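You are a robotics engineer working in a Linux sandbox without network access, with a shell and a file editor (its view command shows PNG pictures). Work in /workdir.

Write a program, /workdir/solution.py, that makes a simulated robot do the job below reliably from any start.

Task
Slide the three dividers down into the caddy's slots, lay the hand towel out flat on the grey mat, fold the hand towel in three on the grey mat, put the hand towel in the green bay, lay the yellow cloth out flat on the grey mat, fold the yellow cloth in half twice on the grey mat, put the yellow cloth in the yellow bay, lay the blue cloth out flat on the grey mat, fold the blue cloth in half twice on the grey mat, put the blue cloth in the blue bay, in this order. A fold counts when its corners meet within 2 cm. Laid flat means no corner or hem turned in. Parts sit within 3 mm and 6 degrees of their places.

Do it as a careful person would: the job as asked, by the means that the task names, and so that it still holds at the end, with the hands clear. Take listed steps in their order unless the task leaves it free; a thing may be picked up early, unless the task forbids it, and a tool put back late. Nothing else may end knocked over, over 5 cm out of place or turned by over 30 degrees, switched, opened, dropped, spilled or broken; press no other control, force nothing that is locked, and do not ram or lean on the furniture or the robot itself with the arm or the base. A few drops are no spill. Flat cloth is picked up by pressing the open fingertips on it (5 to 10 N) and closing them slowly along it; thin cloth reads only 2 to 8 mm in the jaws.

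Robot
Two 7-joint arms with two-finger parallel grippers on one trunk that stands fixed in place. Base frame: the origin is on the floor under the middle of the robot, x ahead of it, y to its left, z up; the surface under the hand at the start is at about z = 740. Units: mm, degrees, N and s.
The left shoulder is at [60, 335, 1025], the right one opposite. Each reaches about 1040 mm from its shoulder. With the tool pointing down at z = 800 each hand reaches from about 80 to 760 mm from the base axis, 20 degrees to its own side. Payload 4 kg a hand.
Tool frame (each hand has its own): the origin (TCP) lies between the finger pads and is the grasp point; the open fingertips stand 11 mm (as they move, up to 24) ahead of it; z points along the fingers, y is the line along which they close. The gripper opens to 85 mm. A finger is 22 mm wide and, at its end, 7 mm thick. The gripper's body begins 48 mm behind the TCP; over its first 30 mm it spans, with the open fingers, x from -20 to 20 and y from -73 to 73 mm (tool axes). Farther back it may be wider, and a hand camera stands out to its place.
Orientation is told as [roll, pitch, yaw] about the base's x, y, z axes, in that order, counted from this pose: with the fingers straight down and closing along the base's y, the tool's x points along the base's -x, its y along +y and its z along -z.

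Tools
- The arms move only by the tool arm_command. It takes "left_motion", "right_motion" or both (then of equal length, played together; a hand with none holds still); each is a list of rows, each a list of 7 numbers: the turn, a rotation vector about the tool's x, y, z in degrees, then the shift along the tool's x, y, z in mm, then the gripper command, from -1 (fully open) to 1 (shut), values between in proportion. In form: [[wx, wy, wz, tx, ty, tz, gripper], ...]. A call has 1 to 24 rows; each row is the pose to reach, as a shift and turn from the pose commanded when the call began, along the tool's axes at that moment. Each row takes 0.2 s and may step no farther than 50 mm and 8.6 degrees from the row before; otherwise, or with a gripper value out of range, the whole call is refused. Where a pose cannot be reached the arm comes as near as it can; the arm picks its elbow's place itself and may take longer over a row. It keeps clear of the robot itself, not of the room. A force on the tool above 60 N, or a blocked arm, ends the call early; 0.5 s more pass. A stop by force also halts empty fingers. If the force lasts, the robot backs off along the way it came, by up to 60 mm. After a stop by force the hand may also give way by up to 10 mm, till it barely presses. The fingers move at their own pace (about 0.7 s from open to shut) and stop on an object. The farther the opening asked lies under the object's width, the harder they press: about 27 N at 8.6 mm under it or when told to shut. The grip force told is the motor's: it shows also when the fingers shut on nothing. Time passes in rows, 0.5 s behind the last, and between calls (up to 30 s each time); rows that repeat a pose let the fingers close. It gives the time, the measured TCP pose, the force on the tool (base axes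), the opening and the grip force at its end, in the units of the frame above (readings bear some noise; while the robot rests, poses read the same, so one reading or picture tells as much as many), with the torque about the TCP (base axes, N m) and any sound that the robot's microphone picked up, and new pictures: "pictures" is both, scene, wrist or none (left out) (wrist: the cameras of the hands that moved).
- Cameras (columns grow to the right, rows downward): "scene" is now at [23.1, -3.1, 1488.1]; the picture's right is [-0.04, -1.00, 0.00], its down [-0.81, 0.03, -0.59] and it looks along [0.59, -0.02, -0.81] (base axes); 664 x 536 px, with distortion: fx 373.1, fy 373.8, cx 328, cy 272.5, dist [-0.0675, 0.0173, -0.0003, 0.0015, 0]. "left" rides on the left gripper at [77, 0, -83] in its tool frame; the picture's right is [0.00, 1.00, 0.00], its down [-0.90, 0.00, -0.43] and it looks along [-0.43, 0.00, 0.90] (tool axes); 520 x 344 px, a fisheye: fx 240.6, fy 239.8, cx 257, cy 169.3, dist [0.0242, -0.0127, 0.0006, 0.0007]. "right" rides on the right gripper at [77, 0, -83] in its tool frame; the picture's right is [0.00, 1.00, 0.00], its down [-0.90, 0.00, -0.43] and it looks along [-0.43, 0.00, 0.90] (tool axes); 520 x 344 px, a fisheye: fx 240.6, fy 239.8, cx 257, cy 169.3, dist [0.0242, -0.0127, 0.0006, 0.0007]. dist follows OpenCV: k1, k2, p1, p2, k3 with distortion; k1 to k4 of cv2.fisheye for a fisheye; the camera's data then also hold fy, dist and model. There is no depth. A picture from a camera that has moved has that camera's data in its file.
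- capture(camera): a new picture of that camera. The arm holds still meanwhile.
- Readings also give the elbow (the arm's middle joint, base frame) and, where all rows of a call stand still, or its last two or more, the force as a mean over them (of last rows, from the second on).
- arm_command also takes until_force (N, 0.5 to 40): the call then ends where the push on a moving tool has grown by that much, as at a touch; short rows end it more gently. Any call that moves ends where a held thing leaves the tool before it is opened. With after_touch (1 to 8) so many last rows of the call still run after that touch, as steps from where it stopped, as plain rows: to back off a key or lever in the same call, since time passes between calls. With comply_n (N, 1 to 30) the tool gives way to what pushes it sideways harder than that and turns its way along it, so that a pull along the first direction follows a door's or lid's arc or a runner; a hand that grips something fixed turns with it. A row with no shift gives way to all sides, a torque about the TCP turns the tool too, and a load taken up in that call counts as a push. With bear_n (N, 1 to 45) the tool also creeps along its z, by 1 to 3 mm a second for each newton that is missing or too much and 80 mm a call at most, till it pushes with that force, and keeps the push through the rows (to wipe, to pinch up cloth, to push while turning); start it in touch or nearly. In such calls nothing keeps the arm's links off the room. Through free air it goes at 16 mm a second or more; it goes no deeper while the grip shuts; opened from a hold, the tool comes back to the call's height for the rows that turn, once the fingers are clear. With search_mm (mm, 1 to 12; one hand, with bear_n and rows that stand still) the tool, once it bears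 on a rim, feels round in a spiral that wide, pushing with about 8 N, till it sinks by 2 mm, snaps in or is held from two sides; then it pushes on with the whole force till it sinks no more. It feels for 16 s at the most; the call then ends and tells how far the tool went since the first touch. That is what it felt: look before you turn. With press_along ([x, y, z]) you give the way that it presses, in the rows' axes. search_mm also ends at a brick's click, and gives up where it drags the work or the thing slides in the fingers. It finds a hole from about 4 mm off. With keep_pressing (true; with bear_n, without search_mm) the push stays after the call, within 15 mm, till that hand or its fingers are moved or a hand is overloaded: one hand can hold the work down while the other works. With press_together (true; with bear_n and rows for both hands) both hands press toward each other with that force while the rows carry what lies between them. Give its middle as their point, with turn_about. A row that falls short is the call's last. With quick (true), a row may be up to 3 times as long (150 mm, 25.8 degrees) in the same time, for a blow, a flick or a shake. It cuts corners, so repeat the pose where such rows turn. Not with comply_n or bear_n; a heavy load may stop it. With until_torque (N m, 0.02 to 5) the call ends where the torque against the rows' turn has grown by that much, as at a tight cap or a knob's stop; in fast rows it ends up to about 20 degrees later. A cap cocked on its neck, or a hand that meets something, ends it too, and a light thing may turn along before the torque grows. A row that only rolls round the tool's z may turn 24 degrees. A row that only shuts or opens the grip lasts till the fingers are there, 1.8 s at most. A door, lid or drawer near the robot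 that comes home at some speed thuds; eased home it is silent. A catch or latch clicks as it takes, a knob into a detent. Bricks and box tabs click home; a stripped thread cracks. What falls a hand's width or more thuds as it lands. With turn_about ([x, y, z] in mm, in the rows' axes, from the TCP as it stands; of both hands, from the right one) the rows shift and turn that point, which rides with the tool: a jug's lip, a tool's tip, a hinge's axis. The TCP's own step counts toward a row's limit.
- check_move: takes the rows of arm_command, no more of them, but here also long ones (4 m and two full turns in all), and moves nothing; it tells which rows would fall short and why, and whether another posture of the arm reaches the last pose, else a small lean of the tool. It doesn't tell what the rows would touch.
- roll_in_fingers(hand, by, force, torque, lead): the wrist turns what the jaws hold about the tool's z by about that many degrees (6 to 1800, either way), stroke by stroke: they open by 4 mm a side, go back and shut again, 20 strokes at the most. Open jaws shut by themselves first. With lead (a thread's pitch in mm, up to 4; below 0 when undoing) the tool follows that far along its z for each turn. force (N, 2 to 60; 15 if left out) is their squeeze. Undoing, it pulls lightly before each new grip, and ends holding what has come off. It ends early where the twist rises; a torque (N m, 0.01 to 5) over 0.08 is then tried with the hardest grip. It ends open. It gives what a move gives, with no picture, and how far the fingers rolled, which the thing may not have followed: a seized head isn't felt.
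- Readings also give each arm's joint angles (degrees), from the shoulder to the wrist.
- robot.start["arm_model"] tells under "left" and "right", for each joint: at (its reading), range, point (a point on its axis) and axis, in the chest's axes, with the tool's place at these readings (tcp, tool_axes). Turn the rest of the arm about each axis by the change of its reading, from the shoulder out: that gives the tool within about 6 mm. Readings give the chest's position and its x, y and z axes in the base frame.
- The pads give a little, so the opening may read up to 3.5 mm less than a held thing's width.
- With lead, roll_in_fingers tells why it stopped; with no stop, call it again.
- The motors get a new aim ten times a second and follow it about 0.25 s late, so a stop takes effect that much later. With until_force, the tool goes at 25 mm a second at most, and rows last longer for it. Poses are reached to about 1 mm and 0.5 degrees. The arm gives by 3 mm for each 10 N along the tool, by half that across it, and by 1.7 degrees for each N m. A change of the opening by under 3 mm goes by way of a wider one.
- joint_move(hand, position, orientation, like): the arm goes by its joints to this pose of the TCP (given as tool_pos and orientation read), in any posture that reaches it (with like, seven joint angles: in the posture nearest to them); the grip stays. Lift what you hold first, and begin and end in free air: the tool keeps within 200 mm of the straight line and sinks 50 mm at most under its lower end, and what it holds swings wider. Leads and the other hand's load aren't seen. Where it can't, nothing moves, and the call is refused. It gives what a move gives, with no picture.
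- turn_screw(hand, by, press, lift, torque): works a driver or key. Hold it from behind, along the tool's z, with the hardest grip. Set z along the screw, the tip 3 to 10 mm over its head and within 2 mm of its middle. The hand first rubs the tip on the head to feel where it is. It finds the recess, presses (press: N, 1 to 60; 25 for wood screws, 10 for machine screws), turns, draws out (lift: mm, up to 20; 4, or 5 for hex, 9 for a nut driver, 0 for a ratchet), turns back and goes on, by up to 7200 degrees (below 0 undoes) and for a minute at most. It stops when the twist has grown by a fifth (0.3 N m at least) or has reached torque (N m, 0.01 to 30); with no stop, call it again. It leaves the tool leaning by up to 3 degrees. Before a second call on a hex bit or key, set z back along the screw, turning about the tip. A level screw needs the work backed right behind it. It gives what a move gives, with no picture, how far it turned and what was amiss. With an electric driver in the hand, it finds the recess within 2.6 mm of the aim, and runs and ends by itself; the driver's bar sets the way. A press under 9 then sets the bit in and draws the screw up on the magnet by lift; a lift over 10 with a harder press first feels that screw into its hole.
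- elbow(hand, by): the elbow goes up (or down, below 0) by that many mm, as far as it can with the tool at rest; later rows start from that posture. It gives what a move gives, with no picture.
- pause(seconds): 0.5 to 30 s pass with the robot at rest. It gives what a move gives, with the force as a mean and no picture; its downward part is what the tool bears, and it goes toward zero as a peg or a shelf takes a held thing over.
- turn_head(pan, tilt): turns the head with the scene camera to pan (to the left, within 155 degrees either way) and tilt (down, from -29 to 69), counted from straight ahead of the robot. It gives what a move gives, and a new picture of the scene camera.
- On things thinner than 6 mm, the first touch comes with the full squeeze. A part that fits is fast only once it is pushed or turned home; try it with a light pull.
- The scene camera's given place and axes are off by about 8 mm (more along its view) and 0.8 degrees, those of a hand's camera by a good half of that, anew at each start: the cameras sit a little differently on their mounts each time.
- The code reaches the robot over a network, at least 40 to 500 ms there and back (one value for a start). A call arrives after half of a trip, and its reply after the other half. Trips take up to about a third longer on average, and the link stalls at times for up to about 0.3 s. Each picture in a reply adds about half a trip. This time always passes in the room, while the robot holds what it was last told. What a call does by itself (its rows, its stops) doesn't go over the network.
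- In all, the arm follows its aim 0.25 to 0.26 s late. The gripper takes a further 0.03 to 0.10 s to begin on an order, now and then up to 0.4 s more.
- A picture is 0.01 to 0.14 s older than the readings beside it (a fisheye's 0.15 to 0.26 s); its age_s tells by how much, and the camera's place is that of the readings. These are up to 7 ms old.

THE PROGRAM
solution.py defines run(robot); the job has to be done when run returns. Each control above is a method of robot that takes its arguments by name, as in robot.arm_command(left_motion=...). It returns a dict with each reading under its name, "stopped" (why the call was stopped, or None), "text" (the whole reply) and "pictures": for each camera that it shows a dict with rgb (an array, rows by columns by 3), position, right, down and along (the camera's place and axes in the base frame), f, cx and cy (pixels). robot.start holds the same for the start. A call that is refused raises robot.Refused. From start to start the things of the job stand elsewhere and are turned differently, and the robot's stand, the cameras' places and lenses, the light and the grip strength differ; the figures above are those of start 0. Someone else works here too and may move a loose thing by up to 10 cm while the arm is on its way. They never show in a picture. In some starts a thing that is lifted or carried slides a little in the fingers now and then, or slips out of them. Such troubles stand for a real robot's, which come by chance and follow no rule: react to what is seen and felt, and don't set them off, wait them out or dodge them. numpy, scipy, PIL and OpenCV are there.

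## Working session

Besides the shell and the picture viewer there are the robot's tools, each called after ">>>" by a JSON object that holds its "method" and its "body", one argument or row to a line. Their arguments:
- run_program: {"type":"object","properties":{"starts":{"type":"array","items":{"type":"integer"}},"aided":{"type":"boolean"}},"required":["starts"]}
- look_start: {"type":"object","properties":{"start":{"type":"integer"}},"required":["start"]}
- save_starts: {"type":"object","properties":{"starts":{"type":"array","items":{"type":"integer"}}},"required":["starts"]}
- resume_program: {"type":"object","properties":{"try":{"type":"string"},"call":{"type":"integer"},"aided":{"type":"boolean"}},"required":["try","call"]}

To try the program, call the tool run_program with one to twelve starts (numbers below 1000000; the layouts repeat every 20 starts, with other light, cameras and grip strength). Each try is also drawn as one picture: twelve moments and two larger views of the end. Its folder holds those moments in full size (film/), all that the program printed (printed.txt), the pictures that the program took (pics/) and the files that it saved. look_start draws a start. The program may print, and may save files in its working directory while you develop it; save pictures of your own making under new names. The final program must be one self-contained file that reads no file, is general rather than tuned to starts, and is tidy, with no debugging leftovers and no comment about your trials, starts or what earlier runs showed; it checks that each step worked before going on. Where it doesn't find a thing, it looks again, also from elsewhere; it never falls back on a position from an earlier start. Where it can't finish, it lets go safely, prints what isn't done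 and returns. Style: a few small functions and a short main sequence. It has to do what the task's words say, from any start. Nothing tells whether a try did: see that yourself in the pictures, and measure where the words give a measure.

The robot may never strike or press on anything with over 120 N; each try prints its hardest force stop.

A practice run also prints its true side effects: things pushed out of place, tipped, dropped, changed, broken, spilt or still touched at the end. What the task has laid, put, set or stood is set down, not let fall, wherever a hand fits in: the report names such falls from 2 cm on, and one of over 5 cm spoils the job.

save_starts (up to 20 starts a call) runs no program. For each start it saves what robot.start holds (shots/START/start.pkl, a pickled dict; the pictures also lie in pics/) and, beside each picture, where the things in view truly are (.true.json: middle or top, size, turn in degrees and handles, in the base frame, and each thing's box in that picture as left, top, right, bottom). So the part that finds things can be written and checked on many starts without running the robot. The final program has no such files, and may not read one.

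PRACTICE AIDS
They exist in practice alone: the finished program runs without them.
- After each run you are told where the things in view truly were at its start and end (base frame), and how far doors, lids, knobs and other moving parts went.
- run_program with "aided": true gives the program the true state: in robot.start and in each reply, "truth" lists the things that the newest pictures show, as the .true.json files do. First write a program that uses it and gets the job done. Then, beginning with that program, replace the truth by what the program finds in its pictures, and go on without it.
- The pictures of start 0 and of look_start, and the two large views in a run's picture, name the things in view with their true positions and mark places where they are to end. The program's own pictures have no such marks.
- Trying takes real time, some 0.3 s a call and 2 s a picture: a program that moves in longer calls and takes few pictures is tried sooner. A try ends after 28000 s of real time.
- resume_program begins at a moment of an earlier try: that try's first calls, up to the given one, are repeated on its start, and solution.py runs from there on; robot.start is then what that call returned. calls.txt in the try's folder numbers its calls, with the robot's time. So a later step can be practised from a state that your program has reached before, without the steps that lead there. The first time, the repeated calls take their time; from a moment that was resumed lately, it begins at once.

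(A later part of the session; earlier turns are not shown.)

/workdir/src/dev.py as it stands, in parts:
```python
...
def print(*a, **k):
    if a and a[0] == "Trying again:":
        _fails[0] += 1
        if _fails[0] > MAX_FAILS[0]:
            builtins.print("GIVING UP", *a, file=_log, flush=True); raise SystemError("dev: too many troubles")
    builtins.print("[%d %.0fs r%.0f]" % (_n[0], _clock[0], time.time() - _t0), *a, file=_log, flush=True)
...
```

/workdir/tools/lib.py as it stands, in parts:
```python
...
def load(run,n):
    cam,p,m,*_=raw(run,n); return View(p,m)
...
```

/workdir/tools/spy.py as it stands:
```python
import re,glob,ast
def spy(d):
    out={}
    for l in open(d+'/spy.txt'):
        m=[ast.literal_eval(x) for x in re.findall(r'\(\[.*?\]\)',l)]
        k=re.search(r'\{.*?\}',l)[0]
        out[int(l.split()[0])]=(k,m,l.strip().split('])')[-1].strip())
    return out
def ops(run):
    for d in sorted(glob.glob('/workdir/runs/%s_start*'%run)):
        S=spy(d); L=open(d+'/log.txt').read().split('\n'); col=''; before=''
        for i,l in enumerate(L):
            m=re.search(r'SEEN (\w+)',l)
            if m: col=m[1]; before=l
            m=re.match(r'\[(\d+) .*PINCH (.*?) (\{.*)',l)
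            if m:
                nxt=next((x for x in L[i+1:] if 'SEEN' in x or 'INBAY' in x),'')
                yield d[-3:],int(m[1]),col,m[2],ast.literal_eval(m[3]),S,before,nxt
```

View /workdir/view/m.png

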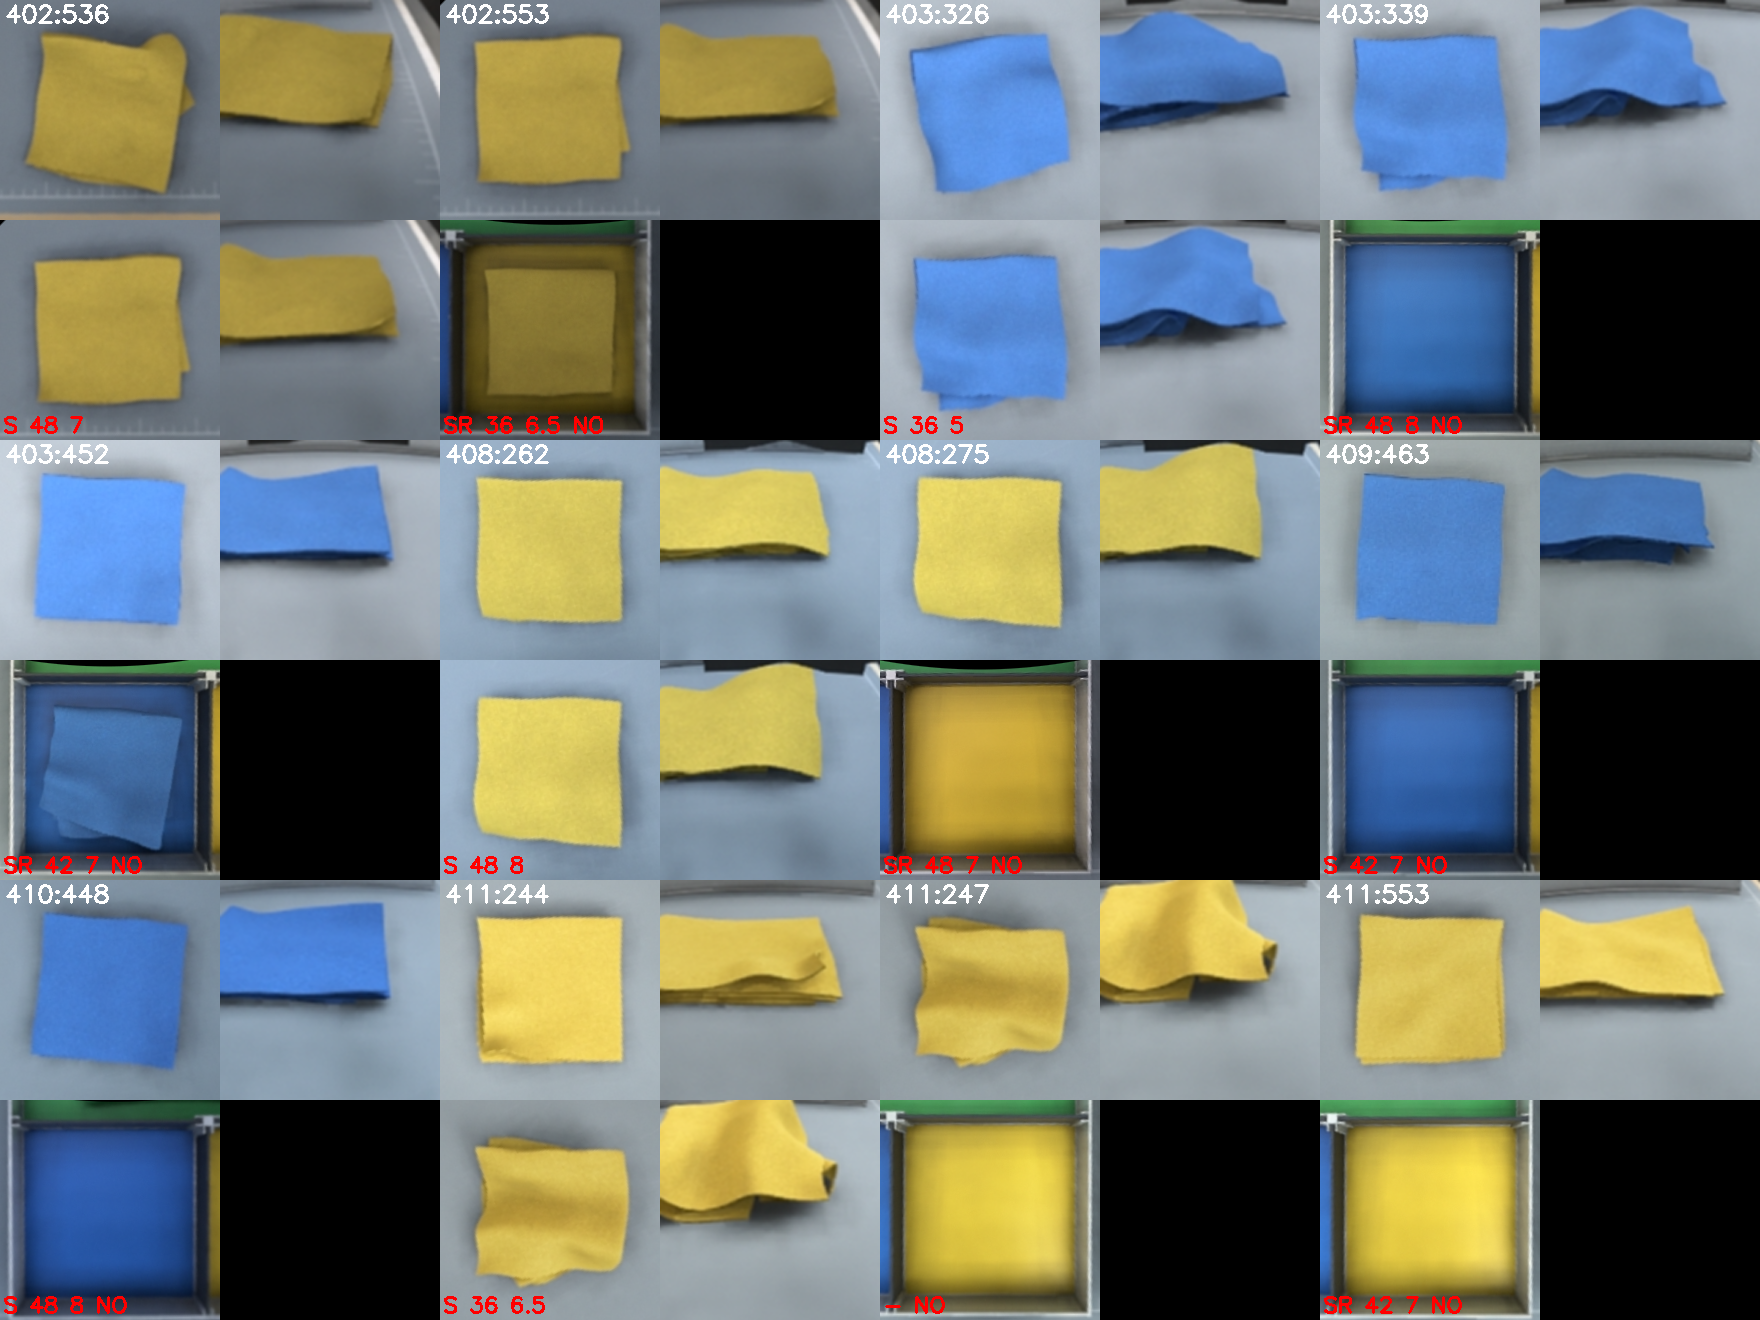

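```bash
cd /workdir; cat > /tmp/g5.py <<'E'
exec(open('/workdir/tools/spy.py').read())
import numpy as np, collections
rows=[]
for run in ('018','019','020'):
  for s,n,col,tag,aims,S,before,nxt in ops(run):
    if col=='green' or not tag.startswith('S'): continue
    k=n
    while k>n-6 and not (k in S and 'until_force' in S[k][0]): k-=1
    if 'until_force' not in S.get(k,('',))[0] or len(S[k][1])<2: continue
    for h,(a,b,c,d) in enumerate(zip(S[k-1][1],S[k+1][1],S[k+2][1],S[n][1])):
        rows.append((abs(a[1][0])*np.pi/180*a[3],abs(a[1][1]),b[2][2],abs(b[1][0])-abs(a[1][0]),a[3],h,c[3],d[3]))
R=np.array(rows)
for lo,hi in ((3,5.4),(5.4,6.6),(6.6,7.6),(7.6,10)):
    for p0,p1 in ((0,9),(9,18),(18,50)):
        m=(R[:,0]>=lo)&(R[:,0]<hi)&(R[:,1]>=p0)&(R[:,1]<p1)&(R[:,4]>40)
        if m.any(): print(lo,hi,'pitch',p0,p1,m.sum(),'droll/10N',np.round(np.percentile(R[m,3]/R[m,2]*10*52/R[m,4],(15,50,85)),2),'w',np.sort(R[m,7]).round(1).tolist())
E
python3 /tmp/g5.py; python3 -c "
import pickle,glob
d=pickle.load(open(sorted(glob.glob('/workdir/runs/020_start513/v/*.pkl'))[50],'rb'))[3]; print({k:v for k,v in d.items() if 'torque' in k or 'mean' in k})"; grep -n "torque" runs/015*/log.txt | head -3
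```

```text
3 5.4 pitch 0 9 19 droll/10N [-0.75 -0.48 -0.2 ] w [0.0, 0.0, 2.4, 3.2, 3.2, 4.0, 4.3, 4.4, 4.6, 4.7, 5.3, 5.9, 6.1, 6.4, 6.5, 8.0, 10.5, 12.1, 13.2]
3 5.4 pitch 9 18 16 droll/10N [-1.29 -0.91 -0.39] w [1.6, 2.2, 2.5, 3.3, 3.3, 3.4, 4.0, 4.2, 4.8, 5.5, 5.8, 6.0, 6.1, 6.6, 7.4, 9.3]
3 5.4 pitch 18 50 28 droll/10N [-1.21 -0.87 -0.27] w [2.2, 2.4, 2.4, 2.6, 2.9, 3.0, 3.0, 3.3, 3.4, 3.6, 3.6, 3.8, 4.2, 4.3, 4.4, 4.4, 4.5, 4.7, 5.0, 6.3, 6.3, 6.5, 7.0, 7.6, 7.7, 8.1, 8.5, 14.9]
5.4 6.6 pitch 0 9 1 droll/10N [-0.99 -0.99 -0.99] w [6.6]
5.4 6.6 pitch 9 18 1 droll/10N [-2.27 -2.27 -2.27] w [3.0]
5.4 6.6 pitch 18 50 2 droll/10N [-1.09 -0.83 -0.56] w [2.3, 4.6]
6.6 7.6 pitch 0 9 5 droll/10N [-1.16 -0.6  -0.46] w [2.9, 4.2, 4.3, 4.4, 6.5]
6.6 7.6 pitch 9 18 41 droll/10N [-1.28 -1.04 -0.82] w [2.5, 2.7, 3.1, 3.3, 3.6, 3.8, 4.0, 4.3, 4.3, 4.5, 4.5, 4.6, 4.7, 4.7, 4.7, 4.8, 5.0, 5.1, 5.2, 5.4, 5.6, 5.8, 5.8, 5.8, 6.0, 6.0, 6.1, 6.2, 6.3, 6.3, 6.4, 6.4, 6.5, 6.5, 6.6, 6.7, 6.8, 6.8, 7.1, 14.3, 15.2]
6.6 7.6 pitch 18 50 19 droll/10N [-1.58 -1.15 -0.81] w [2.4, 2.8, 3.5, 4.0, 4.2, 4.3, 4.5, 4.7, 4.8, 4.9, 4.9, 6.1, 6.2, 6.6, 6.9, 8.7, 12.6, 13.2, 14.7]
7.6 10 pitch 0 9 2 droll/10N [-1.56 -1.43 -1.31] w [4.2, 6.3]
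7.6 10 pitch 9 18 1 droll/10N [-1.21 -1.21 -1.21] w [2.4]
7.6 10 pitch 18 50 3 droll/10N [-1.43 -1.15 -1.  ] w [5.0, 6.4, 7.1]
{'left_wrist_torque': [0.0, 0.0, -0.01], 'right_wrist_torque': [-0.03, -0.02, -0.02]}
```

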